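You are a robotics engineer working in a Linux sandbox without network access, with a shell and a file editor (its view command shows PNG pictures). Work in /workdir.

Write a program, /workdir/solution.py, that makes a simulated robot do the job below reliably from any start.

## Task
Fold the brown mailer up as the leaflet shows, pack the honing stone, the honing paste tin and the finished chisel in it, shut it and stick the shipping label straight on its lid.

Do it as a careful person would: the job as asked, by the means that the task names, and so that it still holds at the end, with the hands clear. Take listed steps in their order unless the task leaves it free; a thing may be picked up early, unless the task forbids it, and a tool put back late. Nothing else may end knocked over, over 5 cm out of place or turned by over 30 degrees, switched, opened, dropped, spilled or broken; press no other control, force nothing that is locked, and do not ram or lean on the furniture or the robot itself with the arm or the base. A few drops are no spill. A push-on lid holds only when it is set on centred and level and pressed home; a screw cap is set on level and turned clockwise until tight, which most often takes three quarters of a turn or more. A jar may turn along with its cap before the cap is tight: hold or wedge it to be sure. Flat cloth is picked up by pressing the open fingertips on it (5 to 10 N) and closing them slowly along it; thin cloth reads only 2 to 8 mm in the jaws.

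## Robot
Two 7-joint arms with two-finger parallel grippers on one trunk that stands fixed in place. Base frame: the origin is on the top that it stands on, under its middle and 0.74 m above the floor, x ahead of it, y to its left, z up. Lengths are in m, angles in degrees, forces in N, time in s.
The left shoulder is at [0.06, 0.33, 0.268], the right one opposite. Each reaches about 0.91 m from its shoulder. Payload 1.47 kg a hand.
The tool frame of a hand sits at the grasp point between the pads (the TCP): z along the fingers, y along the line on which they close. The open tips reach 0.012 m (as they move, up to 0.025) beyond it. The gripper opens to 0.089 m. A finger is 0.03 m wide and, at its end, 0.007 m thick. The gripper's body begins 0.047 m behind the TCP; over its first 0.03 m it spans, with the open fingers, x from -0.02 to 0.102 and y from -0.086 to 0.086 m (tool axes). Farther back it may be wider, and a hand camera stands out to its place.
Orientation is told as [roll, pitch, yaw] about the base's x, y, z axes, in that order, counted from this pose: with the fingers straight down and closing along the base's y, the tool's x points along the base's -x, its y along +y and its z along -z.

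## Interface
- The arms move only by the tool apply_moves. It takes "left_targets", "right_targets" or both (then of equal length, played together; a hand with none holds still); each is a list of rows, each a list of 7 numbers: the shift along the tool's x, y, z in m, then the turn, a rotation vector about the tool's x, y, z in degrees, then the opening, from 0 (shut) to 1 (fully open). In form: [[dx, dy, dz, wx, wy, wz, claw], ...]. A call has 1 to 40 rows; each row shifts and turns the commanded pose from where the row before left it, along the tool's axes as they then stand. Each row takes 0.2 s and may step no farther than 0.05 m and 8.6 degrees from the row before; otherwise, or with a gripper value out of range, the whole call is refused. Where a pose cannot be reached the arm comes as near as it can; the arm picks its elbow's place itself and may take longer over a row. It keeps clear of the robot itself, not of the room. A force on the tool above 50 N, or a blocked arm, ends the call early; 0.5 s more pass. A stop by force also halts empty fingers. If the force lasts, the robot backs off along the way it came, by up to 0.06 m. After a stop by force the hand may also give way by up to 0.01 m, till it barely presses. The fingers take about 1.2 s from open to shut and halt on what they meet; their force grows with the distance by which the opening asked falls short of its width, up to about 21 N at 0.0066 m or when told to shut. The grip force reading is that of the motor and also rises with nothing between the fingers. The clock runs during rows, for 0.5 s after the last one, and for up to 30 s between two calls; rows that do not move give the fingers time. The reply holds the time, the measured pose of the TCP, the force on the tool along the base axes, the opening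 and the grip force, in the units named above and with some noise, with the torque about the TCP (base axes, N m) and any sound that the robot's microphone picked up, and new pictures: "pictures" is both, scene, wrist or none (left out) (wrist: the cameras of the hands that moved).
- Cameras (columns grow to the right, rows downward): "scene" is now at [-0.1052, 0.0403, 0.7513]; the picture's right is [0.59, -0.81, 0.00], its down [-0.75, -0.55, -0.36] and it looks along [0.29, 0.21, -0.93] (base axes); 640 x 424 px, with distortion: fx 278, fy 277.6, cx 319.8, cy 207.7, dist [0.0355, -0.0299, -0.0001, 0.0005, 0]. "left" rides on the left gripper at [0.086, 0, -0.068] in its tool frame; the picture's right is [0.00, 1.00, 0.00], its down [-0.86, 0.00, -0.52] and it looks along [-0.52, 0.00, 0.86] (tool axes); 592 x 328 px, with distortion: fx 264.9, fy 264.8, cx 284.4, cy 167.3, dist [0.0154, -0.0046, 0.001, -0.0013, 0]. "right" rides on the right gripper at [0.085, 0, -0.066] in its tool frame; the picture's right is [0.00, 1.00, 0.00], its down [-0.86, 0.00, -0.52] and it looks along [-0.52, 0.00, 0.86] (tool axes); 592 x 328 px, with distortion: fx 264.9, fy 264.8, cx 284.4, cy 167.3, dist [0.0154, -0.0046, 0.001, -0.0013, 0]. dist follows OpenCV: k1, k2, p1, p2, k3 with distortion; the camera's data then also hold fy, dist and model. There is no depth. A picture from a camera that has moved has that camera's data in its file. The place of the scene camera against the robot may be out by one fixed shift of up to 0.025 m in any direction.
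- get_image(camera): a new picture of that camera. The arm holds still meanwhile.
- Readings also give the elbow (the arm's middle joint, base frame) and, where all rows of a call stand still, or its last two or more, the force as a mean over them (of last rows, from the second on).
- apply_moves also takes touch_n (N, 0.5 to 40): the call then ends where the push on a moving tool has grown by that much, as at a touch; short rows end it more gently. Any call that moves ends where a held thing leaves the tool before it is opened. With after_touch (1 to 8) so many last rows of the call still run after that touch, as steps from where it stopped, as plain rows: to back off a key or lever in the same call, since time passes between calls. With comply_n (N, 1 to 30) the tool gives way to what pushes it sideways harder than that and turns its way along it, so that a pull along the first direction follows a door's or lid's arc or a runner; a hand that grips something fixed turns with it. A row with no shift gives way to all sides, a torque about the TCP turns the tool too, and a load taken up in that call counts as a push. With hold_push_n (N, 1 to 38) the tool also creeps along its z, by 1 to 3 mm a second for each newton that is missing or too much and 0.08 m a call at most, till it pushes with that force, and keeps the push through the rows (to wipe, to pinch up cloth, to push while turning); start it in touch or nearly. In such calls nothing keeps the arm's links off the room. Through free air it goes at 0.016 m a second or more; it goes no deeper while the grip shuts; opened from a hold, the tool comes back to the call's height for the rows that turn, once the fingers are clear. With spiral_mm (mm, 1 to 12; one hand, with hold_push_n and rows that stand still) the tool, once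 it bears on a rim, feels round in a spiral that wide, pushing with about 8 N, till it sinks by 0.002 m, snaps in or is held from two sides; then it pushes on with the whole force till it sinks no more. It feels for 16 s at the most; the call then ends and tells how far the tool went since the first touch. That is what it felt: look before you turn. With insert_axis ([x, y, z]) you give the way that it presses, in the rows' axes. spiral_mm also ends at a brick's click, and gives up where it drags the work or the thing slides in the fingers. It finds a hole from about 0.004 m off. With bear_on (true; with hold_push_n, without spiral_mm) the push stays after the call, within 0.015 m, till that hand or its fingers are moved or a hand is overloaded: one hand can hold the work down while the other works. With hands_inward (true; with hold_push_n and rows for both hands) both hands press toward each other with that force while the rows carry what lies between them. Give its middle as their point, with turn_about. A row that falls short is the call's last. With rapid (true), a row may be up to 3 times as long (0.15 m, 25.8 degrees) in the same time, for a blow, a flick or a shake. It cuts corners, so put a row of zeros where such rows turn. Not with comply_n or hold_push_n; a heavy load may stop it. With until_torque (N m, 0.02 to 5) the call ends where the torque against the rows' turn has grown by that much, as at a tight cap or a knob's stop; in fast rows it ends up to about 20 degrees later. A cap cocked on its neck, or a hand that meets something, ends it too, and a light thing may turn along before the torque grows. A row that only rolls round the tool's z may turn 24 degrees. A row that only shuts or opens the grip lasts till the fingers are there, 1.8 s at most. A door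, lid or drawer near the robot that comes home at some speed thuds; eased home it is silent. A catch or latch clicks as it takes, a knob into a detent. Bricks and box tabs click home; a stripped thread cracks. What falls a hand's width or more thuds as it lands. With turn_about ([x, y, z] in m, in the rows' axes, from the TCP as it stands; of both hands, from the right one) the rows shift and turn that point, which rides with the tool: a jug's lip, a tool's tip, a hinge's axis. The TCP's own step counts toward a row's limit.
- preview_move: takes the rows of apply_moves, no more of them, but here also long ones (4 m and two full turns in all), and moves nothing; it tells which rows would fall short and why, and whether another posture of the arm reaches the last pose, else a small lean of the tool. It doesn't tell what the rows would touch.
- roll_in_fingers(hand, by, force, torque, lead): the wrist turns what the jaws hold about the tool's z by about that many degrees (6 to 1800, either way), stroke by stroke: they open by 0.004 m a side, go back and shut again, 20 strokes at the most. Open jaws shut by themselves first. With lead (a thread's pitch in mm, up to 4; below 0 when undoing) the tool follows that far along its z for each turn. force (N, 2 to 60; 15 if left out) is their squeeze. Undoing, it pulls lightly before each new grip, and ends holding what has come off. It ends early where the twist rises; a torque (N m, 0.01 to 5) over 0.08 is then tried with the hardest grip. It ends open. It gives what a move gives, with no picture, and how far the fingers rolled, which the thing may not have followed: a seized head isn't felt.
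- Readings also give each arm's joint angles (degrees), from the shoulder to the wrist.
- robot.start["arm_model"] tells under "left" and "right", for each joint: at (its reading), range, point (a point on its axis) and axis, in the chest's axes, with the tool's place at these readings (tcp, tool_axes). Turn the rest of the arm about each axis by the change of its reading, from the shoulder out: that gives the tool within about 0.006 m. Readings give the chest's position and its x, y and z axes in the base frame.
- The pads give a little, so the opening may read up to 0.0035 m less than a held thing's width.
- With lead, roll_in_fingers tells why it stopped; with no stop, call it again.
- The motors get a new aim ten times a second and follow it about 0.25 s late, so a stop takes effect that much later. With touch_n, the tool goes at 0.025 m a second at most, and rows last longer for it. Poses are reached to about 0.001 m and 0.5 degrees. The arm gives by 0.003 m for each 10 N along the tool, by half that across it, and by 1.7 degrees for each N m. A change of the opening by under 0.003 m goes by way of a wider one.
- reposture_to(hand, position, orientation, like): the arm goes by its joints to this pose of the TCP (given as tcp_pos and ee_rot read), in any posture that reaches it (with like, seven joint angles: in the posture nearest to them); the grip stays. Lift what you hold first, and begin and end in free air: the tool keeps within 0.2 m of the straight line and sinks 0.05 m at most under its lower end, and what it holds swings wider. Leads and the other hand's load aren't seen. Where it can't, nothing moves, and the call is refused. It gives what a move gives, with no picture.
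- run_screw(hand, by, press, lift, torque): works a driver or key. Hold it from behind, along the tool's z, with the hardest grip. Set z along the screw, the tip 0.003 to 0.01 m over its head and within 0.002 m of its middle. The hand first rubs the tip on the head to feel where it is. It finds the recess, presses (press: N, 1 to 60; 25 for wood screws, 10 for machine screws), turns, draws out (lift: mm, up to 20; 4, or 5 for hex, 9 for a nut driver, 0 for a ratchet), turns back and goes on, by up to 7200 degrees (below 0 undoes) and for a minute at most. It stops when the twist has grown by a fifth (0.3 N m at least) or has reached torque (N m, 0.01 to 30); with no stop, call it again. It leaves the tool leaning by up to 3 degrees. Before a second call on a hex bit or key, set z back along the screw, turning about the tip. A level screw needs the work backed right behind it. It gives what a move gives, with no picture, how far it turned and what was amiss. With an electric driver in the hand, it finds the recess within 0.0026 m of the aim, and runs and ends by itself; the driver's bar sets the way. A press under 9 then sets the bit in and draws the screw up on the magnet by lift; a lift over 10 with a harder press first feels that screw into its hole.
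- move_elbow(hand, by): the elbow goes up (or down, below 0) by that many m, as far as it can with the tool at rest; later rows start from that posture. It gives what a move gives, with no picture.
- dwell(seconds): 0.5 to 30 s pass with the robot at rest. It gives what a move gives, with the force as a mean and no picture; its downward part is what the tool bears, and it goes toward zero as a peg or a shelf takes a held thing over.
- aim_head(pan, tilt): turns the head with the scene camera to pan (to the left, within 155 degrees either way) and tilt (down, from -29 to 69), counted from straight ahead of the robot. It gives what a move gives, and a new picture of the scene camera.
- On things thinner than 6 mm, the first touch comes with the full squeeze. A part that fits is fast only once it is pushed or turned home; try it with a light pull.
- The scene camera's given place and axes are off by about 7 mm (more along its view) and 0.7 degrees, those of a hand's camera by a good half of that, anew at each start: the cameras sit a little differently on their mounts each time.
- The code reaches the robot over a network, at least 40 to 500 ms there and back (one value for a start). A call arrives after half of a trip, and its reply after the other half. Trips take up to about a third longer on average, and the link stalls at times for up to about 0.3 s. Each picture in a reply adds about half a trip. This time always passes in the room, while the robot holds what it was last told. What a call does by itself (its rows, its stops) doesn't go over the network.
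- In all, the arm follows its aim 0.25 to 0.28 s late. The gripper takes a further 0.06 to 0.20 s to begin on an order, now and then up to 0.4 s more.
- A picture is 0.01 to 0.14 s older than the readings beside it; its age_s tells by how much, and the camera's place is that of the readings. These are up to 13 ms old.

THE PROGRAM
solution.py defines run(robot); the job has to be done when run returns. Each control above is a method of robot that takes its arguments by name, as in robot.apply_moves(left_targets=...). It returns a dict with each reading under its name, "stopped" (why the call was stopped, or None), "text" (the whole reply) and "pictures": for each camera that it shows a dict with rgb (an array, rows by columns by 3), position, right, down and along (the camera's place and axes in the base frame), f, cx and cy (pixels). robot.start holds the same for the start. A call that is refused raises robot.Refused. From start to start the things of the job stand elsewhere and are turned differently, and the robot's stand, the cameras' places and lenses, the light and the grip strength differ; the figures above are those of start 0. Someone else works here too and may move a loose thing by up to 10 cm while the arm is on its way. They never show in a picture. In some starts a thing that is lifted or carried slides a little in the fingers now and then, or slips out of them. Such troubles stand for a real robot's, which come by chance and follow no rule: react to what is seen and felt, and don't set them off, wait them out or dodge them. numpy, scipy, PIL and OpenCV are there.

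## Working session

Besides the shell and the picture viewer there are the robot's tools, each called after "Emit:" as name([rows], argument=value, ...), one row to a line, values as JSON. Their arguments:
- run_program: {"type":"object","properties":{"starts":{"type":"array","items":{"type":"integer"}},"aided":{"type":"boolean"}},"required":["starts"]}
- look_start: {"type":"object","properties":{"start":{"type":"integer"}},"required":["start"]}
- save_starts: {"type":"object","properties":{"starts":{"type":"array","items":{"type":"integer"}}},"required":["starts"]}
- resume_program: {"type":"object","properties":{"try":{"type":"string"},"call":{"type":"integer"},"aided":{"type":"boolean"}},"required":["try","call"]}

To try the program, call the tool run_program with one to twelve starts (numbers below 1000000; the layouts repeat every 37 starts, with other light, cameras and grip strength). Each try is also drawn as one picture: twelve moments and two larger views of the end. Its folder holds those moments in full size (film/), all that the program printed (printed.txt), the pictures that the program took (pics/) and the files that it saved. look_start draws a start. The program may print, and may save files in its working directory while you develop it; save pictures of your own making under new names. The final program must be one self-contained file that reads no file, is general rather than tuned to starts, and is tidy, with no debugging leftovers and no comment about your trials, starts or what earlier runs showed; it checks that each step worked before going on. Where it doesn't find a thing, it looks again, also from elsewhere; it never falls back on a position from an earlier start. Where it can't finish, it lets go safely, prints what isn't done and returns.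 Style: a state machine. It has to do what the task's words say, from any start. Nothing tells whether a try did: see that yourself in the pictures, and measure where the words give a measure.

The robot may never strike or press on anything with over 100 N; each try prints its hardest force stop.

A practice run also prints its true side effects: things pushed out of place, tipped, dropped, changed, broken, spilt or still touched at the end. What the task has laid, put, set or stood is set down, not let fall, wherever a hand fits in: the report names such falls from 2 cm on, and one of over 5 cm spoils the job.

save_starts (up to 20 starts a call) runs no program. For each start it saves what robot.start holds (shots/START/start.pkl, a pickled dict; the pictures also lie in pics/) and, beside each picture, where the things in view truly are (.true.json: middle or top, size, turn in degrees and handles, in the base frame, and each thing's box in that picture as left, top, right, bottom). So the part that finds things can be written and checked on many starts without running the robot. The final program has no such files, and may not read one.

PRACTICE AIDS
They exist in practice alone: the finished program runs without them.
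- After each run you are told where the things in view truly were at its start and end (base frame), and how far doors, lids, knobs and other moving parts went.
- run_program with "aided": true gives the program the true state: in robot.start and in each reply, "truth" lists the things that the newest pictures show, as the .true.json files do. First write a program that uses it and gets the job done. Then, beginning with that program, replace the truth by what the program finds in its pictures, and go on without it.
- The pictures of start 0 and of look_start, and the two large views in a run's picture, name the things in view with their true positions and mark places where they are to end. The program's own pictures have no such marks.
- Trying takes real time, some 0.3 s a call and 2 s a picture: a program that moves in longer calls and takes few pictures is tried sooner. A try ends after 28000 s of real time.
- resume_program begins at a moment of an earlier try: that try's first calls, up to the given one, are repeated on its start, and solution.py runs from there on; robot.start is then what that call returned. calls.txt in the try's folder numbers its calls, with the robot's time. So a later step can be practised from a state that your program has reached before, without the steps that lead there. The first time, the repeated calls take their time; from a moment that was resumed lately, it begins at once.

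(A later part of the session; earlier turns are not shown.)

```bash
cd /workdir; cat src/a_core.py src/ab_arm.py src/ac_rig.py
```

```text
import re

import cv2
import numpy as np
from scipy import ndimage, optimize, spatial
from scipy.spatial.transform import Rotation

HANDS = ("left", "right")
EX, EY, UP = np.eye(3)
SPAN = 0.089                        # full opening of a gripper
HOME_AXES = np.diag([-1.0, 1.0, -1.0])
SHOULDER = {"left": np.array([0.06, 0.33, 0.268]), "right": np.array([0.06, -0.33, 0.268])}
STILL = [(None,)]                   # a waypoint that stays where it is


class Failed(Exception):
    """A step could not be done, or its check showed that it did not work."""


class NoWay(Failed):
    """No free way was found for a hand."""


# ---------------------------------------------------------------- geometry

def vec(*values):
    return np.array(values, float)


def unit(v):
    return np.asarray(v, float) / np.linalg.norm(v)


def turn(axis, degrees):
    return Rotation.from_rotvec(np.radians(degrees) * unit(axis)).as_matrix()


def sin(degrees):
    return np.sin(np.radians(degrees))


def cos(degrees):
    return np.cos(np.radians(degrees))


def heading(v):
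    return float(np.degrees(np.arctan2(v[1], v[0])))


def wrap(degrees, period=360.0):
    return (degrees + period / 2) % period - period / 2


def angle_between(a, b):
    return np.degrees(Rotation.from_matrix(a.T @ b).magnitude())


def keyframes(table, count):
    """Evenly spaced rows between the rows of a table."""
    table = np.array(table, float)
    at = np.linspace(0, len(table) - 1, count)
    return np.stack([np.interp(at, np.arange(len(table)), column) for column in table.T], 1)


def level(degrees):
    """The level direction with that heading."""
    return vec(cos(degrees), sin(degrees), 0)


def framed(x, z):
    return np.stack([x, np.cross(z, x), z], 1)


def tool_axes(camera_side, lean_to=None, lean=0.0):
    """Fingers down, camera toward camera_side, then the wrist leaned toward lean_to."""
    axes = framed(level(heading(camera_side)), -UP)
    return axes if lean_to is None else turn(np.cross(UP, lean_to), lean) @ axes


def tip_reach(grip):
    """How far the fingertips stand beyond the TCP at this opening."""
    return np.interp(grip, [0, .12, .25, .38, .5, .62, .75, .88, 1],
                     [24.3, 24.9, 25.1, 24.8, 23.8, 22.1, 19.6, 16.2, 12.3]) / 1000


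def tip_offset(axes, grip, side=None):
    """From the TCP to midway between the tips, or to the pad's end of the finger that lies toward side."""
    across = 0.0 if side is None else np.sign(axes[:, 1] @ side) * grip * SPAN / 2
    return axes @ vec(0, across, tip_reach(grip))


def tip_at(point, axes, grip, side=None):
    """The waypoint that puts that tip at point."""
    return point - tip_offset(axes, grip, side), axes, grip


def moved(waypoint, by):
    return waypoint[0] + by, *waypoint[1:]


def backed(waypoint, by):
    """That waypoint, drawn back along the fingers."""
    return moved(waypoint, -by * waypoint[1][:, 2])


def turned(waypoint, pivot, rotation):
    return pivot + rotation @ (waypoint[0] - pivot), rotation @ waypoint[1], *waypoint[2:]


def view(target, bearing, distance, slant):
    """The waypoint at which a hand's camera looks at target from that bearing, slant degrees off the vertical."""
    axes = tool_axes(level(bearing), level(bearing), slant - 31)
    eye = target + distance * (sin(slant) * level(bearing) + cos(slant) * UP)
    return eye - axes @ vec(0.086, 0, -0.068), axes, None


def parked(hand):
    """Well out to its side, a hand looks down on that part of the table."""
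    return view(vec(0.2, 0.48 * side_of(hand), 0), 25 * side_of(hand), 0.46, 38)


def hand_points(grip):
    """Points on the fingers and the body of a hand, in its tool frame."""
    half, reach = grip * SPAN * 500, tip_reach(grip) * 1000
    finger = [(x, half + y, s) for x in (-15, -5, 5, 15) for y in (0, 6) for s in range(0, 39, 2)]
    back = [(half + 13, s) for s in range(8, 49, 2)] + [(half + 13 + 3.5 * k, 48 + k) for k in range(1, 11)]
    finger += [(x, y, s) for x in (-7, 7) for y, s in back + [(half + 48, 65), (half + 48, 72)]]
    points = [(x, side * y, reach - s) for x, y, s in finger for side in (1, -1)]
    for xs, y, zs in (((-28, 37), 52, (-46, -156)), ((-55, -30), 18, (-81, -118)), ((72, 115), 20, (-64, -101))):
        points += [(x, across, z) for x in np.linspace(*xs, 4) for across in np.linspace(-y, y, 5) for z in np.linspace(*zs, 6)]
    return np.array(points) / 1000


def other(hand):
    return "right" if hand == "left" else "left"


def side_of(hand):
    return 1 if hand == "left" else -1


def near_hand(side):
    """The hand on that side of the mailer."""
    return "left" if side > 0 else "right"


# ---------------------------------------------------------------- the arms

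def column(x, y, radius, top):
    return np.array([(x + radius * cos(a), y + radius * sin(a), z)
                     for a in range(0, 360, 30) for z in np.arange(0, top, 0.025)])


TRUNK = np.vstack([column(-0.014, 0, 0.055, 0.6)] + [column(*SHOULDER[hand][:2], 0.063, 0.33) for hand in HANDS])
LEAFLET = np.array([(-0.52 - 0.4 * z, y, z) for y in np.arange(-0.5, 0.51, 0.04) for z in np.arange(0, 0.3, 0.04)])
BACK_PANEL = -0.71                  # these two are counted from the table's front edge
HAND_BALLS, UPPER_ARM_BALLS = 16, 6


def trunk_gap(points):
    """How far points are from the feet of the mast and the arms."""
    feet = np.array([(-0.014, 0, 0.055), (*SHOULDER["left"][:2], 0.063), (*SHOULDER["right"][:2], 0.063)])
    return (np.linalg.norm(points[..., None, :2] - feet[:, :2], axis=-1) - feet[:, 2]).min(-1)


def hand_balls(grip):
    """Balls that enclose a hand: centre in its tool frame and radius."""
    half = grip * SPAN / 2
    pairs = [(0, half + 0.004, 0.012, 0.017), (0, half + 0.009, -0.015, 0.017), (0, half + 0.035, -0.045, 0.02),
             (0, 0.022, -0.07, 0.038), (0, 0.018, -0.125, 0.04)]
    return np.array(pairs + [(x, -y, z, r) for x, y, z, r in pairs]
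                    + [(-0.04, 0, -0.1, 0.027), (0.094, 0, -0.082, 0.03), (0.06, 0, -0.105, 0.015),
                       (0, 0, -0.175, 0.045), (0, 0, -0.225, 0.045), (0, 0, -0.262, 0.045)])


def balls_gap(first, second):
    """The least distance between two sets of balls, each (centres, radii), for every posture."""
    apart = np.linalg.norm(first[0][..., :, None, :] - second[0][..., None, :, :], axis=-1)
    return (apart - first[1][:, None] - second[1]).min((-2, -1))


class Arm:
    """The joints of one arm, from the robot's model of it. Angles are in radians, many postures at a time."""

    def __init__(self, hand, start):
        model, chest = start["arm_model"][hand], vec(*start["chest position"])
        self.hand, self.zero, self.limits = hand, np.radians(model["at"]), np.radians(model["range"])
        self.points, self.directions = np.array(model["point"]) + chest, np.array([unit(axis) for axis in model["axis"]])
        self.tcp, self.axes = np.array(model["tcp"]) + chest, np.array(model["tool_axes"]).T
        self.crosses = np.array([np.cross(np.eye(3), axis) for axis in self.directions])

    def chain(self, joints):
        """The tool's place and axes, and a point and the direction of each joint's axis."""
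        change = (joints - self.zero)[..., None, None]
        turns = np.eye(3) + np.sin(change) * self.crosses + (1 - np.cos(change)) * (self.crosses @ self.crosses)
        points, directions = np.empty((2, len(joints), 7, 3))
        rotation, shift = np.eye(3), 0
        for k in range(7):
            points[:, k], directions[:, k] = rotation @ self.points[k] + shift, rotation @ self.directions[k]
            rotation = rotation @ turns[:, k]
            shift = points[:, k] - rotation @ self.points[k]
        return rotation @ self.tcp + shift, rotation @ self.axes, points, directions

    def step(self, joints, positions, axes, free):
        """The least change of the joints toward these poses, as the robot picks it, and how far off they were."""
        at, now, points, directions = self.chain(joints)
        error = np.hstack([positions - at, 0.15 * np.cross(now, axes, axis=-2).sum(-1)])
        jacobian = np.concatenate([np.cross(directions, at[:, None] - points), 0.3 * directions], 2) * np.asarray(free)[..., None]
        change = (jacobian @ np.linalg.solve(jacobian.transpose(0, 2, 1) @ jacobian + 1e-4 * np.eye(6), error[..., None]))[..., 0]
        return change / np.maximum(1, np.abs(change).max(1, keepdims=True) / 0.5), np.linalg.norm(error, axis=1)

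    def follow(self, joints, poses):
        """From each of these postures: it and those that the arm goes through on the poses, and which poses it reaches."""
        postures, reached = [joints], []
        for position, axes, *_ in poses:
            for _ in range(8):
                change, off = self.step(joints, position[None], axes[None], np.ones(7))
                free = (joints + change > self.limits[:, 0]) & (joints + change < self.limits[:, 1])
                if not free.all():
                    change = self.step(joints, position[None], axes[None], free)[0]
                joints = np.clip(joints + change, *self.limits.T)
                if off.max() < 0.004:
                    break
            postures.append(joints)
            reached.append(off < 0.004)
        return np.stack(postures, 1), np.stack(reached, 1)

    def natural(self, positions, axes, swivel=0.0):
        """The elbow-up postures for these poses, with the upper arm turned by swivel, and how far each falls short."""
        knees = positions - 0.247 * axes[..., 2] - SHOULDER[self.hand]
        joints = np.tile(np.radians(vec(0, -10, 0, 120, 0, 70, 0)), (len(positions), 1))
        joints[:, 2] = np.radians(swivel)
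        joints[:, 0] = np.arctan2(knees[:, 1], knees[:, 0]) * self.directions[0, 2] - joints[:, 2]
        for _ in range(12):
            _, now, _, directions = self.chain(joints)
            joints[:, 6] += np.arctan2((np.cross(now, axes, axis=-2).sum(-1) * directions[:, 6]).sum(1),
                                       (now * axes)[..., :2].sum((1, 2)))
            change, off = self.step(joints, positions, axes, vec(1, 1, 0, 1, 1, 1, 1))
            joints += change
            joints[:, :6] = np.clip(joints[:, :6], *self.limits[:6].T)
        joints[:, 6] = wrap(joints[:, 6], 2 * np.pi)
        return joints, off

    def sample(self, ends, count):
        """Postures with the hand somewhere about and above its places in these two, the nearer ones first."""
        chance, (places, axes) = np.random.default_rng(0), self.chain(ends)[:2]
        scatter, part = np.linspace(0.3, 1, count)[:, None], np.clip(chance.uniform(-0.6, 1.6, (count, 1)), 0, 1)
        places = places[0] + (places[1] - places[0]) * part + scatter * chance.normal((0.04, 0, 0.08), 0.13, (count, 3))
        places[:, 2] = np.clip(places[:, 2], 0.06, 0.4)
        leans = Rotation.from_rotvec(scatter * chance.normal(0, 0.3, (count, 3))).as_matrix()
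        joints = self.natural(places, leans @ axes[part[:, 0].round().astype(int)], chance.normal(0, 15, count))[0]
        joints[:, 6] = np.interp(chance.uniform(-0.7, 1.7, count), (0, 1), ends[:, 6])
        return joints

    def stops(self, first, last):
        """The postures to stop at on the straight way, so that the hand's path bows little between them."""
        places = self.chain(np.linspace(first, last, 12))[0]
        bow = np.linalg.norm(places - np.linspace(places[0], places[-1], 12), axis=1).max()
        if bow < 0.14 and places[:, 2].min() > places[[0, -1], 2].min() - 0.03:
            return [last]
        return self.stops(first, (first + last) / 2) + self.stops((first + last) / 2, last)

    def balls(self, joints, grip):
        """Balls (centres, radii) that enclose the hand, then the arm from its wrist up to its shoulder."""
        at, axes, points, directions = self.chain(joints)
        shoulder, arm_end, elbow, wrist = points[:, 1], points[:, 2], points[:, 3], points[:, 4]
        forearm, aside = side_of(self.hand) * directions[:, 4], side_of(self.hand) * directions[:, 5]
        links = [(wrist, 0.05), (wrist + 0.05 * aside, 0.042), (wrist + 0.05 * aside + 0.07 * forearm, 0.035)]
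        links += [(wrist + back * forearm, 0.05) for back in (0.14, 0.21, 0.27, 0.33)]
        links += [(elbow + side * 0.045 * directions[:, 3], 0.06) for side in (1, -1)]
        links += [(shoulder + (arm_end - shoulder) * part, 0.06) for part in (0.8, 0.55, 0.3)]
        links += [(shoulder + side * 0.055 * directions[:, 1], 0.06) for side in (1, -1)]
        links += [(shoulder + (arm_end - shoulder) * 0.25 - side_of(self.hand) * 0.07 * directions[:, 1], 0.05)]
        hand = hand_balls(grip)
        centres = np.concatenate([at[:, None] + hand[:, :3] @ axes.transpose(0, 2, 1), np.stack([c for c, _ in links], 1)], 1)
        return centres, np.r_[hand[:, 3], [radius for _, radius in links]]

    def ease(self, joints, balls, edge):
        """How far postures are from the back panel and the table, from folding up the arm and from its stops."""
        centres, radii = balls[0][:, HAND_BALLS:], balls[1][HAND_BALLS:]
        stops = np.minimum(joints - self.limits[:, 0], self.limits[:, 1] - joints).min(1)
        return np.min([(centres[..., 0] - radii).min(1) - edge - BACK_PANEL, (centres[..., 2] - radii).min(1) - 0.04,
                       np.linalg.norm(centres[:, 0] - SHOULDER[self.hand], axis=1) - 0.15, 0.25 * stops - 0.01], axis=0)


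# ---------------------------------------------------------------- moving

MARGINS = vec(0.035, 0.02, 0.018, 0.0)          # that an arm keeps in free air: see Rig.gaps
JOINT_WEIGHTS = vec(30, 30, 20, 25, 15, 15, 6)   # steps to the radian, when a way is looked over
LEAST_GAPS = vec(-0.012, -1, -0.018, -0.02)     # and at its work; the balls are larger than the arm


def rows_of(start, waypoints, step, swing):
    """One pose per row. A waypoint is (position, axes, grip); what is left out or None stays."""
    (position, axes, grip), poses = start, []
    for waypoint in waypoints:
        given = (*waypoint, None, None)[:3]
        goal, goal_axes, grip = (old if new is None else new for new, old in zip(given, (position, axes, grip)))
        spin = Rotation.from_matrix(axes.T @ goal_axes).as_rotvec()
        rows = max(np.linalg.norm(goal - position) / step, np.degrees(np.linalg.norm(spin)) / swing)
        rows = max(1, int(np.ceil(rows - 1e-6)))
        for part in np.arange(1, rows + 1) / rows:
            poses.append((position + (goal - position) * part, axes @ Rotation.from_rotvec(spin * part).as_matrix(), grip))
        position, axes = goal, goal_axes
    return poses


class Rig:
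    """The robot, with the commanded pose of each hand kept in the base frame."""

    def __init__(self, robot):
        self.robot = robot
        self.reply = robot.start
        self.arms = {hand: Arm(hand, robot.start) for hand in HANDS}
        self.aim, self.grip = {}, {}
        self.loaded = set()         # hands whose commanded pose has crept away in a force-controlled move
        self.load = {hand: np.zeros((0, 3)) for hand in HANDS}      # points of what a hand carries, in its tool frame
        self.edge = 0.5             # of the table, ahead of the robot
        self.keep_off()
        for hand in HANDS:
            self.resync(hand)
            self.grip[hand] = float(np.clip(self.width(hand) / SPAN, 0, 1))

    def call(self, name, **arguments):
        self.reply = {**self.reply, **getattr(self.robot, name)(**arguments)}
        return self.reply

    def pose(self, hand):
        axes = Rotation.from_euler("xyz", self.reply[hand + "_ee_rot"], degrees=True).as_matrix()
        return vec(*self.reply[hand + "_tcp_pos"]), axes @ HOME_AXES

    def joints(self, hand):
        return np.radians(self.reply[hand + "_joint angles"])

    def balls(self, hand):
        return self.arms[hand].balls(self.joints(hand)[None], self.width(hand) / SPAN)

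    def width(self, hand):
        return self.reply[hand + "_gripper_width"]

    def force(self, hand):
        return vec(*self.reply[hand + "_wrist_force"])

    def tip(self, hand, side=None):
        position, axes = self.pose(hand)
        return position + tip_offset(axes, self.width(hand) / SPAN, side)

    def resync(self, hand):
        self.aim[hand] = self.pose(hand)

    def play(self, paths, step=0.045, swing=8.4, carrying=False, **options):
        """Runs waypoints for one or both hands. Returns why the move ended early, or None.
        Card that slips off the fingers ends it only when they are carrying."""
        plans = {hand: rows_of((*self.aim[hand], self.grip[hand]), path, step, swing) for hand, path in paths.items()}
        length = max(len(plan) for plan in plans.values())
        for hand, plan in plans.items():
            self.check(hand, plan)
        for plan in plans.values():
            plan += plan[-1:] * (length - len(plan))
        for first in range(0, length, 40):
            targets = {}
            for hand, plan in plans.items():
                rows = targets[hand + "_targets"] = []
                for goal, goal_axes, grip in plan[first:first + 40]:
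                    position, axes = self.aim[hand]
                    spin = np.degrees(Rotation.from_matrix(axes.T @ goal_axes).as_rotvec())
                    rows.append([float(v) for v in (*(axes.T @ (goal - position)), *spin, grip)])
                    self.aim[hand], self.grip[hand] = (goal, goal_axes), grip
            reply = self.call("apply_moves", **targets, **options)
            short = np.array(re.findall(r"short by ([\d.]+) m and ([\d.]+) degrees", reply["text"]), float).reshape(-1, 2)
            reason = reply["stopped"] or ("out of reach" if (short > (0.006, 6)).any() else None)
            for hand in plans:
                if "hold_push_n" in options:
                    self.loaded.add(hand)
                if reason or len(short) or hand in self.loaded:
                    self.resync(hand)
                if "hold_push_n" not in options:
                    self.loaded.discard(hand)
            if reason and "held thing left" in reason and not carrying:
                row = re.search(r"row (\d+)", reason)
                rest = first + int(row[1]) - 1 if row else min(first + 40, length) - 1
                return self.play({hand: plan[rest:] for hand, plan in plans.items()}, step, swing, **options)
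            if reason:
                return reason
        return None

    def check(self, hand, poses):
        """Refuses poses on which the arm would come to harm."""
        postures, reached = self.arms[hand].follow(self.joints(hand)[None], poses)
        if not reached.all():
            raise NoWay("a pose is out of the " + hand + " arm's reach")
        gaps = self.gaps(hand, postures[0], poses[-1][2])
        if (gaps.min(0) < np.minimum(gaps[0] - 0.004, LEAST_GAPS)).any():
            self.why = gaps[0], gaps.min(0)  #DEBUG
            raise NoWay("the " + hand + " arm has no room for a move")

    def together(self, paths, **options):
        """As play, where nothing but a touch that was asked for may end the move. Tells whether one did."""
        reason = self.play(paths, **options)
        if reason and "changed by as much as was asked" not in reason:
            raise Failed("a move ended early: " + reason)
        return bool(reason)

    def move(self, hand, waypoints, **options):
        return self.together({hand: waypoints}, **options)

    def shift(self, hand, by, grip=None, **options):
        return self.move(hand, [(self.aim[hand][0] + by, None, grip)], **options)

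    def set_grip(self, hand, grip):
        return self.move(hand, [(None, None, grip)])

    def withdraw(self, hand, by):
        """Draws a hand back along its fingers, or as nearly so as the arm can."""
        back = -self.aim[hand][1][:, 2]
        for direction, part in ((back, 1), (back + UP, 1), (UP, 1), (back, 0.5), (UP, 0.5)):
            try:
                return self.shift(hand, part * by * unit(direction))
            except NoWay:
                continue
        return None

    def travel(self, hand, goal, then=(), carrying=False):
        """Brings a hand to goal through free air, in a posture from which it can go on along the waypoints then."""
        start = (*self.aim[hand], self.grip[hand])
        goal = rows_of(start, [goal], 9, 360)[-1]
        lifted, first = self.clear_of(hand, self.joints(hand), start)
        for posture in self.postures_for(hand, goal, then):
            hover, last = self.clear_of(hand, posture, goal)
            way = self.way_between(hand, first, last)
            if way is not None:
                break
        else:
            raise NoWay("no free way was found for the " + hand + " hand")
        if lifted is not start:
            self.move(hand, [lifted], carrying=carrying)
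        way = np.vstack([self.arms[hand].stops(a, b) for a, b in zip(way, way[1:])])
        places, axes = self.arms[hand].chain(way)[:2]
        places[-1], axes[-1] = hover[:2]
        for posture, pose in zip(way, zip(places, axes)):
            self.swing(hand, posture, pose, carrying)
        if hover is not goal or goal[2] != start[2]:
            self.move(hand, [hover, goal], carrying=carrying)

    def swing(self, hand, posture, pose, carrying):
        """Goes straight to a posture, joint by joint."""
        orientation = Rotation.from_matrix(pose[1] @ HOME_AXES).as_euler("xyz", degrees=True)
        for _ in range(2):
            try:
                reason = self.call("reposture_to", hand=hand, position=pose[0].tolist(), orientation=orientation.tolist(),
                                   like=np.degrees(posture).tolist())["stopped"]
            except self.robot.Refused as refusal:
                raise NoWay("the " + hand + " arm refused a move: " + str(refusal)) from None
            self.loaded.discard(hand)
            self.aim[hand] = self.pose(hand) if reason else pose
            if not reason:
                return
            if carrying or "held thing left" not in reason:
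                break
        raise Failed("a move ended early: " + reason)

    def postures_for(self, hand, goal, then):
        """The postures in which the arm can take a pose and the waypoints after it; the roomiest first."""
        arm, swivels = self.arms[hand], vec(0, 25, -25, 50, -50)
        joints, off = arm.natural(np.tile(goal[0], (5, 1)), np.tile(goal[1], (5, 1, 1)), swivels)
        postures, reached = arm.follow(joints, [goal] + rows_of(goal, then, 0.06, 15))
        gaps = np.array([self.gaps(hand, row[1:], goal[2]).min(0) for row in postures])
        room = np.minimum(gaps - MARGINS, 0.02)[:, [0, 2, 3]].sum(1) - 0.0001 * np.abs(swivels)
        fit = reached.all(1) & (off < 0.003) & (gaps >= LEAST_GAPS + 0.004).all(1)
        return [postures[k, 1] for k in np.argsort(-room) if fit[k]][:2]

    def clear_of(self, hand, posture, pose):
        """The nearest pose above or behind this one in which the hand has room all round, and its posture."""
        options = []
        for direction in (UP, -pose[1][:, 2], unit(UP + 2 * side_of(hand) * EY)):
            poses = [pose] + [(pose[0] + by * direction, *pose[1:]) for by in np.arange(0.015, 0.22, 0.015)]
            (postures,), (reached,) = self.arms[hand].follow(posture[None], poses)
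            gaps = np.minimum(*(self.gaps(hand, postures[1:], grip) for grip in (pose[2], self.grip[hand])))
            fit = np.logical_and.accumulate(reached & (gaps >= np.minimum(gaps[0] - 0.002, LEAST_GAPS + 0.004)).all(1))
            room = np.where(fit, np.minimum(gaps - MARGINS, 0.005) @ vec(0.5, 1, 0.5, 0) - 0.0004 * np.arange(len(gaps)), -1)
            end = room.argmax()
            options.append((room[end] + 3 * gaps[:end + 1, 1].min(), poses[end], postures[end + 1]))
        return max(options, key=lambda option: option[0])[1:]

    def way_between(self, hand, first, last):
        """Postures from first to last, with room for the arm on the straight way from each to the next; or None.
        Trees of such ways are grown from both ends till they meet."""
        arm, ends = self.arms[hand], np.array([first, last])
        end_places, end_gaps = arm.chain(ends)[0], self.gaps(hand, ends, self.grip[hand])

        def farthest(a, b):
            """How far the arm gets on the way from a to b."""
            postures = np.linspace(a, b, int(np.abs(b - a) @ JOINT_WEIGHTS) + 3)
            away = 0.15 * np.linalg.norm(arm.chain(postures)[0][:, None] - end_places, axis=2)
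            needed = np.minimum(MARGINS, (end_gaps - 0.005 + away[..., None]).min(1))
            free = (self.gaps(hand, postures, self.grip[hand]) >= needed).all(1)
            return b if free.all() else postures[max(0, free.argmin() - 3)]

        def grow(tree, toward):
            branch = tree[np.linalg.norm((np.array([way[-1] for way in tree]) - toward) * JOINT_WEIGHTS, axis=1).argmin()]
            end = farthest(branch[-1], toward)
            if np.abs(end - branch[-1]).max() < 0.05 and end is not toward:
                return branch
            tree.append(branch + [end])
            return tree[-1]

        if farthest(first, last) is last:
            return [first, last]
        trees = [[first]], [[last]]
        for number, posture in enumerate(arm.sample(ends, 400)):
            way = grow(trees[number % 2], posture)
            rest = grow(trees[1 - number % 2], way[-1])
            if rest[-1] is way[-1]:
                way = (way + rest[-2::-1])[::-1 if number % 2 else 1]
                for at in range(len(way)):
                    seen = (k for k in range(len(way) - 1, at + 1, -1) if farthest(way[at], way[k]) is way[k])
                    del way[at + 1:next(seen, at + 1)]
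                return way
        return None

    def lift_elbow(self, hand):
        """Brings up an elbow that has sunk to one side, while the hand stays."""
        arm, (position, axes) = self.arms[hand], self.pose(hand)
        postures = np.vstack([self.joints(hand), arm.natural(position[None], axes[None])[0]])
        sunk = np.diff(arm.chain(postures)[2][:, 3, 2])[0]
        gaps = self.gaps(hand, postures, self.grip[hand])
        if sunk > 0.008 and (gaps[1] > np.minimum(gaps[0], MARGINS) - 0.002).all():
            self.call("move_elbow", hand=hand, by=float(sunk))

    def gaps(self, hand, postures, grip):
        """For each posture, as in MARGINS: the arm's distance from the other one, the hand's and the arm's from what
        stands about, and its ease."""
        arm = self.arms[hand]
        centres, radii = balls = arm.balls(postures, grip)
        places, axes = arm.chain(postures)[:2]
        centres = np.concatenate([places[:, None] + self.load[hand] @ axes.transpose(0, 2, 1), centres], 1)
        radii, split = np.r_[np.full(len(self.load[hand]), 0.015), radii], len(self.load[hand]) + HAND_BALLS
        about = self.obstacles.query(centres[:, :-UPPER_ARM_BALLS], distance_upper_bound=0.15)[0]
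        about = np.minimum(about, centres[:, :-UPPER_ARM_BALLS, 2]) - radii[:-UPPER_ARM_BALLS]
        return np.stack([balls_gap((centres, radii), self.balls(other(hand))), about[:, :split].min(1), about[:, split:].min(1),
                         arm.ease(postures, balls, self.edge)], 1)

    def surroundings(self, *point_sets):
        return spatial.cKDTree(np.vstack([TRUNK, LEAFLET + self.edge * EX, *point_sets]))

    def keep_off(self, *point_sets):
        self.obstacles = self.surroundings(*point_sets)

    def push(self, hand, waypoints, direction, force, **options):
        """Runs waypoints while the hand keeps up a force along direction."""
        axis = [float(v) for v in self.aim[hand][1].T @ unit(direction)]
        return self.move(hand, waypoints, hold_push_n=force, insert_axis=axis, **options)

    def press(self, hand, force, bias=0.0):
        """From just above a surface: down to the touch, then a push that lasts while the other hand works.
        The arm pushes askew at first; that is taken out, but for the sideways force bias."""
        if not self.shift(hand, -0.03 * UP, touch_n=4, step=0.005):
            raise Failed("nothing was felt under the holding hand")
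        self.push(hand, STILL * 4, -UP, force, bear_on=True)
        for _ in range(2):
            askew = self.force(hand) * vec(1, 1, 0) + bias
            if np.linalg.norm(askew) > 2:
                self.push(hand, [(self.aim[hand][0] + 0.00055 * askew,)] + STILL * 2, -UP, force, bear_on=True)
```

```bash
cd /workdir; cat src/b_mailer.py src/c_paths.py src/d_handling.py
```

```text
# ---------------------------------------------------------------- the mailer

CARD = 0.003
FRONT, BACK, LID, TUCK = 0.0615, -0.0617, -0.125, -0.243        # creases of the flat blank, along its x
EAR, SIDE, TOP, INNER, WING = 0.1049, 0.1083, 0.1713, 0.1781, 0.097     # and along its y
WALL = 0.063
SIDE_REACH = 0.239
SIDES = (1, -1)


def blank_panels():
    """name: (parent, a point of the crease, the way from it to the free edge, outline), as the blank lies flat.
    Its x runs from the middle of the base to the front wall, its y to the left."""
    def mirrored(half):
        return half + [(x, -y) for x, y in half[::-1]]

    def both_ends(half):
        return half + [(-x, y) for x, y in half[::-1]]

    panels = {"base": (None, None, None, mirrored([(61.5, 108.3), (-61.7, 108.3)])),
              "front": ("base", FRONT * EX, EX, mirrored([(61.5, 104.9), (124.5, 104.9)])),
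              "back": ("base", BACK * EX, -EX, mirrored([(-61.7, 104.9), (-125, 104.9)])),
              "lid": ("back", LID * EX, -EX, mirrored([(-125, 97), (-243, 97)])),
              "tuck": ("lid", TUCK * EX, -EX, mirrored([(-243, 92), (-287, 92), (-300.4, 79)]))}
    ear = [(65, 104.9), (65, 162), (103.5, 162), (121, 143.5), (121, 104.9)]
    for side in SIDES:
        for name, parent, crease, outline in (
                ("front ear", "front", EAR, ear), ("back ear", "back", EAR, [(-x, y) for x, y in ear]),
                ("outer", "base", SIDE, both_ends([(63, 108.3), (63, 171.3)])),
                ("top", ("outer", side), TOP, both_ends([(60, 171.3), (60, 178.1)])),
                ("inner", ("top", side), INNER, both_ends([(58.6, 178.1), (55.6, 239)])),
                ("wing", "lid", WING, [(-125, 97), (-139.5, 125.5), (-177, 150.5), (-218, 150.5), (-239, 97)])):
            panels[name, side] = (parent, side * crease * EY, side * EY, [(x, side * y) for x, y in outline])
    return {name: (*panel[:3], np.array(panel[3]) / 1000) for name, panel in panels.items()}


PANELS = blank_panels()


class Mailer:
    """Where the mailer stands and how far each crease is folded, in degrees."""

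    def __init__(self, centre, facing, folds=None):
        self.centre, self.facing = vec(centre[0], centre[1], 0), facing
        self.x, self.y = vec(cos(facing), sin(facing), 0), vec(-sin(facing), cos(facing), 0)
        self.folds = {name: 0.0 for name in PANELS if name != "base"} | (folds or {})
        self.frames = {"base": (np.stack([self.x, self.y, UP], 1), self.centre + CARD / 2 * UP)}

    def folded(self, folds):
        return Mailer(self.centre, self.facing, self.folds | folds)

    def moved(self, centre, facing):
        return Mailer(centre, facing, self.folds)

    def at(self, x, y, z=0.0):
        return self.centre + x * self.x + y * self.y + z * UP

    def local(self, points):
        return (points - self.centre) @ np.stack([self.x, self.y, UP], 1)

    def frame(self, name):
        """Rotation and shift that take a panel from the flat blank, whose mid-plane is z = 0, to its place."""
        if name not in self.frames:
            parent, crease, outward, _ = PANELS[name]
            rotation, shift = self.frame(parent)
            fold = turn(vec(outward[1], -outward[0], 0), self.folds[name])
            self.frames[name] = rotation @ fold, shift + rotation @ (crease - fold @ crease)
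        return self.frames[name]

    def on(self, name, x, y, inward=0.0):
        rotation, shift = self.frame(name)
        return rotation @ vec(x, y, inward) + shift

    def against(self, name, x, y, axes, grip=0.0, finger=None, face=-1):
        """The waypoint at which a hand, or its finger that lies toward finger, just touches a panel's outer (-1)
        or inner (1) face, with the tip beside that place of the panel."""
        rotation, shift = self.frame(name)
        position, points = tip_at(self.on(name, x, y), axes, grip, finger)[0], hand_points(grip)
        if finger is not None:
            points = points[points[:, 1] * (axes[:, 1] @ finger) > 0]
        away = face * rotation[:, 2]
        away = unit(away - max(0, away @ axes[:, 2]) * axes[:, 2])
        local, local_away = (position + points @ axes.T - shift) @ rotation, away @ rotation
        needed = (face * CARD / 2 - local[:, 2]) / local_away[2]
        meets = within(PANELS[name][3], (local + np.outer(needed, local_away))[:, :2])
        return position + needed[meets].max(initial=0) * away, axes, grip

    def points(self, spacing=0.02):
        """Points all over the card."""
        found = []
        for name, (*_, outline) in PANELS.items():
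            rotation, shift = self.frame(name)
            found.append(spread(outline, spacing) @ rotation[:, :2].T + shift)
        return np.vstack(found)


def within(outline, points):
    """Which of the points lie in a convex outline."""
    edges = np.roll(outline, -1, 0) - outline
    away = points[:, None] - outline
    turns = edges[:, 0] * away[..., 1] - edges[:, 1] * away[..., 0]
    return (turns >= 0).all(1) | (turns <= 0).all(1)


def spread(outline, spacing):
    """Points along a convex outline and within it."""
    rim = np.vstack([np.linspace(a, b, int(np.linalg.norm(b - a) / spacing) + 2)[:-1]
                     for a, b in zip(outline, np.roll(outline, -1, 0))])
    middle = outline.mean(0)
    rings = int(np.ptp(outline, axis=0).min() / 2 / spacing) + 1
    return np.vstack([middle + (rim - middle) * part / rings for part in range(1, rings + 1)] + [middle])


def placed(points, poses):
    """Points of a thing at the origin, for each pose (x, y, facing) of it."""
    turns = Rotation.from_euler("z", poses[:, 2:], degrees=True).as_matrix()
    return points @ turns.transpose(0, 2, 1) + (poses * vec(1, 1, 0))[:, None]


def arc(outward, degrees, radius, behind=0.0):
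    """From a level crease to a point of its flap, which lay toward outward and is folded up by degrees;
    behind is the distance from the flap's mid-plane toward its outer face."""
    return (radius * cos(degrees) + behind * sin(degrees)) * outward + (radius * sin(degrees) - behind * cos(degrees)) * UP


# ---------------------------------------------------------------- where the hands go on the mailer

def both_sides(folds):
    """Folds by panel; a name that both sides have stands for both."""
    return {name: angle for name in PANELS for kind, angle in folds.items() if kind in (name, name[0])}


STARTED = {"front": 47, "back": 31, "lid": 3}               # how the card comes to rest after each stage
WALLS_UP = both_sides({"front": 89, "back": 66, "lid": 4, "front ear": -30})
EARS_IN = WALLS_UP | both_sides({"back": 55, "front ear": 88, "back ear": 89})
TRAY = EARS_IN | both_sides({"back": 84, "lid": -14, "outer": 90, "top": 84, "inner": 95})
OPEN = TRAY | both_sides({"lid": -17, "wing": 87, "tuck": 52})
SHUT = OPEN | {"back": 87, "lid": 94, "tuck": 90}
SIDE_X = 0.014                      # where along a side wall the fingers work


def on_base(box, side, lean):
    """The hand that holds the base down while the one on that side raises the front wall."""
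    return tip_at(box.at(-0.018, (0.008 - 0.001 * lean) * side), tool_axes(side * box.y, -side * box.y, lean), 0)


def scoop_path(box, side):
    """The outer finger slips under the front wall's edge and lifts it."""
    crease, axes = box.on("base", FRONT, 0.06 * side), tool_axes(-side * box.y, box.x, 25)
    tips = [crease + (WALL + ahead) * box.x + 0.002 * UP for ahead in (0.008, -0.003)]
    tips += [crease + arc(box.x, angle, WALL, CARD / 2) + depth * axes[:, 2] for angle, depth in
             ((14, 0.007), (22, 0.008), (30, 0.01), (40, 0.014), (50, 0.021), (58, 0.028), (63, 0.033))]
    return [tip_at(tip, axes, 0.33, box.x) for tip in tips]


def on_front_wall(box, side, angle, grip=0.0):
    """A hand that has the front wall, at that angle, between its fingers."""
    return tip_at(box.on("base", FRONT, 0.06 * side) + arc(box.x, angle, 0.03),
                  tool_axes(-side * box.y, box.x, 90 - angle), grip)


def base_lifted(box, side, tilt):
    """That hand, as it tips the base up about the back crease."""
    place, axes, grip = turned(on_front_wall(box, side, 65 - tilt * 2 / 3), box.on("base", BACK, 0), turn(-box.y, tilt))
    return place + 0.003 * sin(tilt) * UP, axes, grip


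def on_flat_lid(box, side):
    return tip_at(box.at(-0.15, 0.07 * side, 0.005), tool_axes(side * box.y, side * box.y, 12), 0)


def on_flat_side(box, side):
    return tip_at(box.at(0.003, 0.185 * side), tool_axes(box.x, side * box.y, 39), 0)


def front_path(box, side):
    """A finger lays the front wall over the base; the last waypoint is that of a firm crease."""
    rows = np.vstack([keyframes([(min(box.folds["front"] - 10, 70), 0.036), (85, 0.046), (120, 0.05), (140, 0.054)], 16), (160, 0.055)])
    return [box.folded({"front": angle}).against("front", FRONT + reach, 0.088 * side, tool_axes(box.x)) for angle, reach in rows]


def back_path(box, side):
    """A finger lifts the lid by that wing, and slides down it to lay the back wall over the base."""
    axes, rest, way = tool_axes(side * box.y), box.folds["back"], []
    for back, lid, reach, y in keyframes([(rest - 8, box.folds["lid"] - 3, 0.115, 0.131), ((rest + 85) / 2, 13, 0.146, 0.131),
                                          (85, 17, 0.15, 0.131), (107, 20, 0.14, 0.126), (120, 12, 0.1, 0.104),
                                          (131, 4, 0.066, 0.088), (142, 0, 0.054, 0.085)], 25):
        name = ("wing", side) if y > WING + 0.007 else "lid" if reach > WALL else "back"
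        way.append(box.folded({"back": back, "lid": lid}).against(name, BACK - reach, y * side, axes))
    return way


def holding(box, side, angle, grip=0.0):
    """The hand on that side when it holds the front wall, at that angle, out of the other hand's way."""
    return tip_at(box.on("base", FRONT, 0.03 * side) + arc(box.x, angle, 0.024),
                  turn(box.y, 90 - angle) @ tool_axes(side * box.y, side * box.y, 22), grip)


def carrying_path(grip, box, goal):
    """A hand with that grip on the mailer slides it to goal."""
    return [moved(turned(grip, box.centre, turn(UP, (goal.facing - box.facing) * part)), (goal.centre - box.centre) * part)
            for part in np.linspace(0, 1, 6)]


def ear_path(box, end, side):
    """A finger turns an ear right round; at the back the hand leans out of the way of the lid and its wing."""
    name, way = ("front ear" if end > 0 else "back ear", side), []
    table = [(0, 90, 14), (168, 90, 14)] if end > 0 else [(0, 90, 47), (45, 90, 44), (88, 85, 30), (132, 75, 18), (176, 60, 16)]
    for angle, bearing, lean in keyframes(table, 21):
        axes = tool_axes(box.x, cos(bearing) * box.x + sin(bearing) * side * box.y, lean)
        way.append(box.folded({name: angle}).against(name, end * 0.087, side * (EAR + 0.04), axes))
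    behind = 0.014 + 0.057 * sin(max(0, -box.folds[name]))
    return [(way[0][0] + end * behind * box.x, *way[0][1:])] + way


def on_back_ear(box, side, back, grip=0.0):
    """A hand that has that ear between its fingers, with the back wall at that angle."""
    bent = box.folded({"back": back, ("back ear", side): 90})
    rotation = bent.frame(("back ear", side))[0]
    axes = framed(side * rotation[:, 1], rotation[:, 0]) @ turn(EY, -22)
    return tip_at(bent.on(("back ear", side), BACK - 0.02, side * (EAR + 0.033)), axes, grip)


def under_side(box, side):
    return tip_at(box.at(SIDE_X, side * (SIDE_REACH - 0.019), 0.02), tool_axes(box.x, side * box.y, 45), 0)


def side_path(box, side):
    """The inner finger lifts the side, lays it over the ears and rolls its end down, while the outer one backs the wall."""
    way, inward = [], -side * box.y
    for outer, top, inner, reach, lean, grip in keyframes([
            (14, 6, 6, 0.04, 45, 0), (50, 8, 8, 0.04, 42, 0), (88, 10, 10, 0.04, 32, 0.3),
            (91, 45, 15, 0.041, 30, 0.72), (91, 70, 20, 0.041, 26, 0.72)], 21):
        bent = box.folded({("outer", side): outer, ("top", side): top, ("inner", side): inner})
        way.append(bent.against(("inner", side), SIDE_X, side * (INNER + reach), tool_axes(box.x, -inward, lean), grip, inward))
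    for down, reach, lean in keyframes([(8, 0.043, 24), (28, 0.048, 17), (48, 0.053, 8), (66, 0.057, 0)], 16):
        bent = box.folded({("outer", side): 90, ("top", side): 90, ("inner", side): down})
        tip = bent.on(("inner", side), SIDE_X, side * (INNER + reach), -CARD / 2)
        grip = (SIDE + CARD / 2 - side * box.local(tip)[1]) / cos(lean) / SPAN
        way.append(tip_at(tip, tool_axes(box.x, -inward, lean), grip, inward))
    return way


def on_side_wall(box, side, grip=0.1):
    """A hand that has a rolled side between its fingers."""
    return tip_at(box.at(SIDE_X, side * EAR, 0.011), tool_axes(box.x), grip)


def on_side_top(box, side):
    return tip_at(box.at(SIDE_X, side * EAR, 0.066), tool_axes(box.x, side * box.y, 10), 0)


def lid_back_path(box, side):
    return [box.folded({"lid": angle}).against("tuck", -0.278, 0.045 * side, tool_axes(box.x), face=1)
            for angle in np.linspace(box.folds["lid"] + 8, -42, 9)]


def on_wing(box, side, lid, angle, grip=0.0):
    bent = box.folded({"lid": lid, ("wing", side): angle})
    rotation = bent.frame(("wing", side))[0]
    return tip_at(bent.on(("wing", side), -0.198, side * 0.132), framed(side * rotation[:, 1], rotation[:, 0]) @ turn(EY, -12), grip)


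def pinch_path(box, side):
    """From the side, one finger lays the wing against the lid while the other comes to back the lid."""
    way, lid = [], box.frame("lid")[0]
    normal, axes = lid[:, 2], framed(side * box.y, lid[:, 0]) @ turn(EY, -55)
    for angle, spare in keyframes([(box.folds["wing", side] - 14, 0.014), (90, 0.012), (125, 0.004), (160, 0)], 13):
        place = box.folded({("wing", side): angle}).against(("wing", side), -0.198, side * (WING + 0.039), axes, 0.4, normal)[0]
        pad = place + tip_offset(axes, 0.4, normal)
        way.append(tip_at(pad, axes, ((pad - box.on("lid", LID, 0, -CARD / 2)) @ normal + spare) / SPAN, normal))
    return way


def on_tuck(box, side, lid, angle, grip=0.0):
    bent = box.folded({"lid": lid, "tuck": angle})
    return tip_at(bent.on("tuck", TUCK - 0.027, side * 0.03), framed(side * box.y, bent.frame("tuck")[0][:, 0]), grip)


def tuck_path(box, side, table, count):
    """A fingertip leads the tuck. Rows of the table: the lid's slope, the tuck's fold, the hand's lean."""
    return [box.folded({"lid": 180 - box.folds["back"] - slope, "tuck": tuck}).against(
                "tuck", TUCK - 0.035, 0.01 * side, tool_axes(side * box.y, box.x, lean), 0.47, box.x)
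            for slope, tuck, lean in keyframes(table, count)]


def lowering_path(box, side):
    rest, tuck = 180 - box.folds["back"] - box.folds["lid"], box.folds["tuck"]
    return tuck_path(box, side, [(rest + 6, tuck - 8, 0), (min(86, rest - 8), tuck + 10, 5), (min(58, rest - 12), 76, 14)], 11)


def entering_path(box, side, spare):
    """On from there till the tuck's edge is behind the front wall, with the finger by spare farther in than it need be."""
    slope = 180 - box.folds["back"] - box.folds["lid"]
    way = tuck_path(box.folded({"back": 90}), side, [(slope + 1, 80, 14), (min(43, slope + 1), 99, 21), (31, 109, 30), (20, 103, 28)], 16)
    return [moved(pose, -spare * part * box.x) for pose, part in zip(way, np.interp(range(16), (0, 8, 12, 15), (0, 1, 1, 0.4)))]


def on_lid(box, side, slope, lean, grip):
    """The same hand, as its other finger bears on the lid."""
    return box.folded({"back": 90, "lid": 90 - slope}).against(
        "lid", TUCK + 0.03, 0.01 * side, tool_axes(side * box.y, box.x, lean), grip, -box.x)


def backstop(box, side, behind):
    """Open fingers behind the back wall, which keep the tray from sliding."""
    return tip_at(box.at(BACK - 0.015 - behind, 0.022 * side, 0.042), tool_axes(-box.x, -box.x + side * box.y, 17), 0.7)


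# ---------------------------------------------------------------- holding and letting go

class Handling:
    """Keeps track of what each hand is at, so that it can always get away."""

    def engage(self, hand, kind, opening=None, back=0.06):
        self.busy.pop(hand, None)
        self.busy[hand] = (kind, opening, back)

    def holds(self, hand, kind):
        return hand in self.busy and self.busy[hand][0] == kind

    def let_go(self, *hands):
        for hand in hands:
            if hand in self.busy:
                _, opening, back = self.busy.pop(hand)
                if opening is not None:
                    self.rig.set_grip(hand, opening)
                self.rig.load[hand] = np.zeros((0, 3))
                self.rig.withdraw(hand, back)

    def stand_by(self, *hands):
        """Takes hands out of the way, to where their cameras watch the mailer."""
        for hand in hands:
            self.let_go(hand)
            if not self.places:
                self.go(hand, parked(hand))
                continue
            centre = self.box.centre
            post = view(vec(max(centre[0], 0.3) - 0.02, centre[1], 0.1), 52 * side_of(hand), 0.39, 52)
            if np.linalg.norm(post[0] - self.rig.aim[hand][0]) > 0.04:
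                try:
                    self.note_obstacles()
                    self.rig.travel(hand, post)
                except NoWay:
                    self.go(hand, parked(hand))

    def go(self, hand, waypoint, then=(), carrying=False):
        """Takes a hand through free air; the other one makes way if it must and can."""
        self.note_obstacles()
        try:
            self.rig.travel(hand, waypoint, then, carrying)
        except NoWay:
            if other(hand) in self.busy:
                raise
            self.rig.travel(other(hand), parked(other(hand)))
            self.rig.travel(hand, waypoint, then, carrying)

    def reach(self, hand, kind, way, opening=None, back=0.06):
        """Brings a hand to the start of the way on which it is to work on something."""
        self.let_go(hand)
        self.go(hand, way[0], way[1:])
        self.engage(hand, kind, opening, back)

    def grasp(self, hand, kind, way, opening=0.3):
        """Takes hold of the card at the start of that way, coming along the fingers."""
        self.reach(hand, kind, [backed(way[0], 0.04), *way], opening, 0.07)
        if self.rig.move(hand, way[:1], touch_n=9):
            raise Failed("a finger landed on the " + kind)
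        self.rig.set_grip(hand, 0)
        if self.rig.width(hand) < 0.0015:
            raise Failed("the " + kind + " was not caught")

    def hold_down(self, hand, kind, waypoint, force, bias=0.0):
        if not self.holds(hand, kind):
            self.reach(hand, kind, [moved(waypoint, 0.018 * UP), waypoint], back=0.05)
            self.rig.press(hand, force, bias)

    def carry(self, hand, goal):
        """Slides the mailer over the table to goal, by the grip that this hand has on it."""
        way = carrying_path(self.rig.aim[hand], self.box, goal)
        self.rig.move(hand, [moved(pose, 0.0025 * UP) for pose in way] + way[-1:], step=0.02, swing=4)
        self.box = self.box.moved(goal.centre, goal.facing)
        self.look()

    def bring(self, stage, side=None):
        """Sees that the mailer stands where that stage of the work has room; with side, that hand ends holding
        its front wall."""
        goal, box = self.places[stage][0], self.box
        astray = np.linalg.norm(goal.centre - box.centre) > 0.022 or abs(goal.facing - box.facing) > 6
        if side is None and not astray:
            return
        grips = [hand for hand in HANDS if self.holds(hand, "front wall") or (side is None and self.holds(hand, "side wall"))]
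        hand = near_hand(side) if side else grips[0] if grips else min(HANDS, key=lambda hand: self.awkwardness(
            hand, carrying_path(holding(box, side_of(hand), 89), box, goal), self.rig.surroundings(self.feeder_points()), 0.02)[0].max())
        self.stand_by(other(hand))
        if hand not in grips:
            self.let_go(hand)
            box = self.look()
            self.grasp(hand, "front wall", carrying_path(holding(box, side_of(hand), box.folds["front"], 0.4), box, goal), 0.4)
            self.look()
        if astray:
            self.carry(hand, goal)
```

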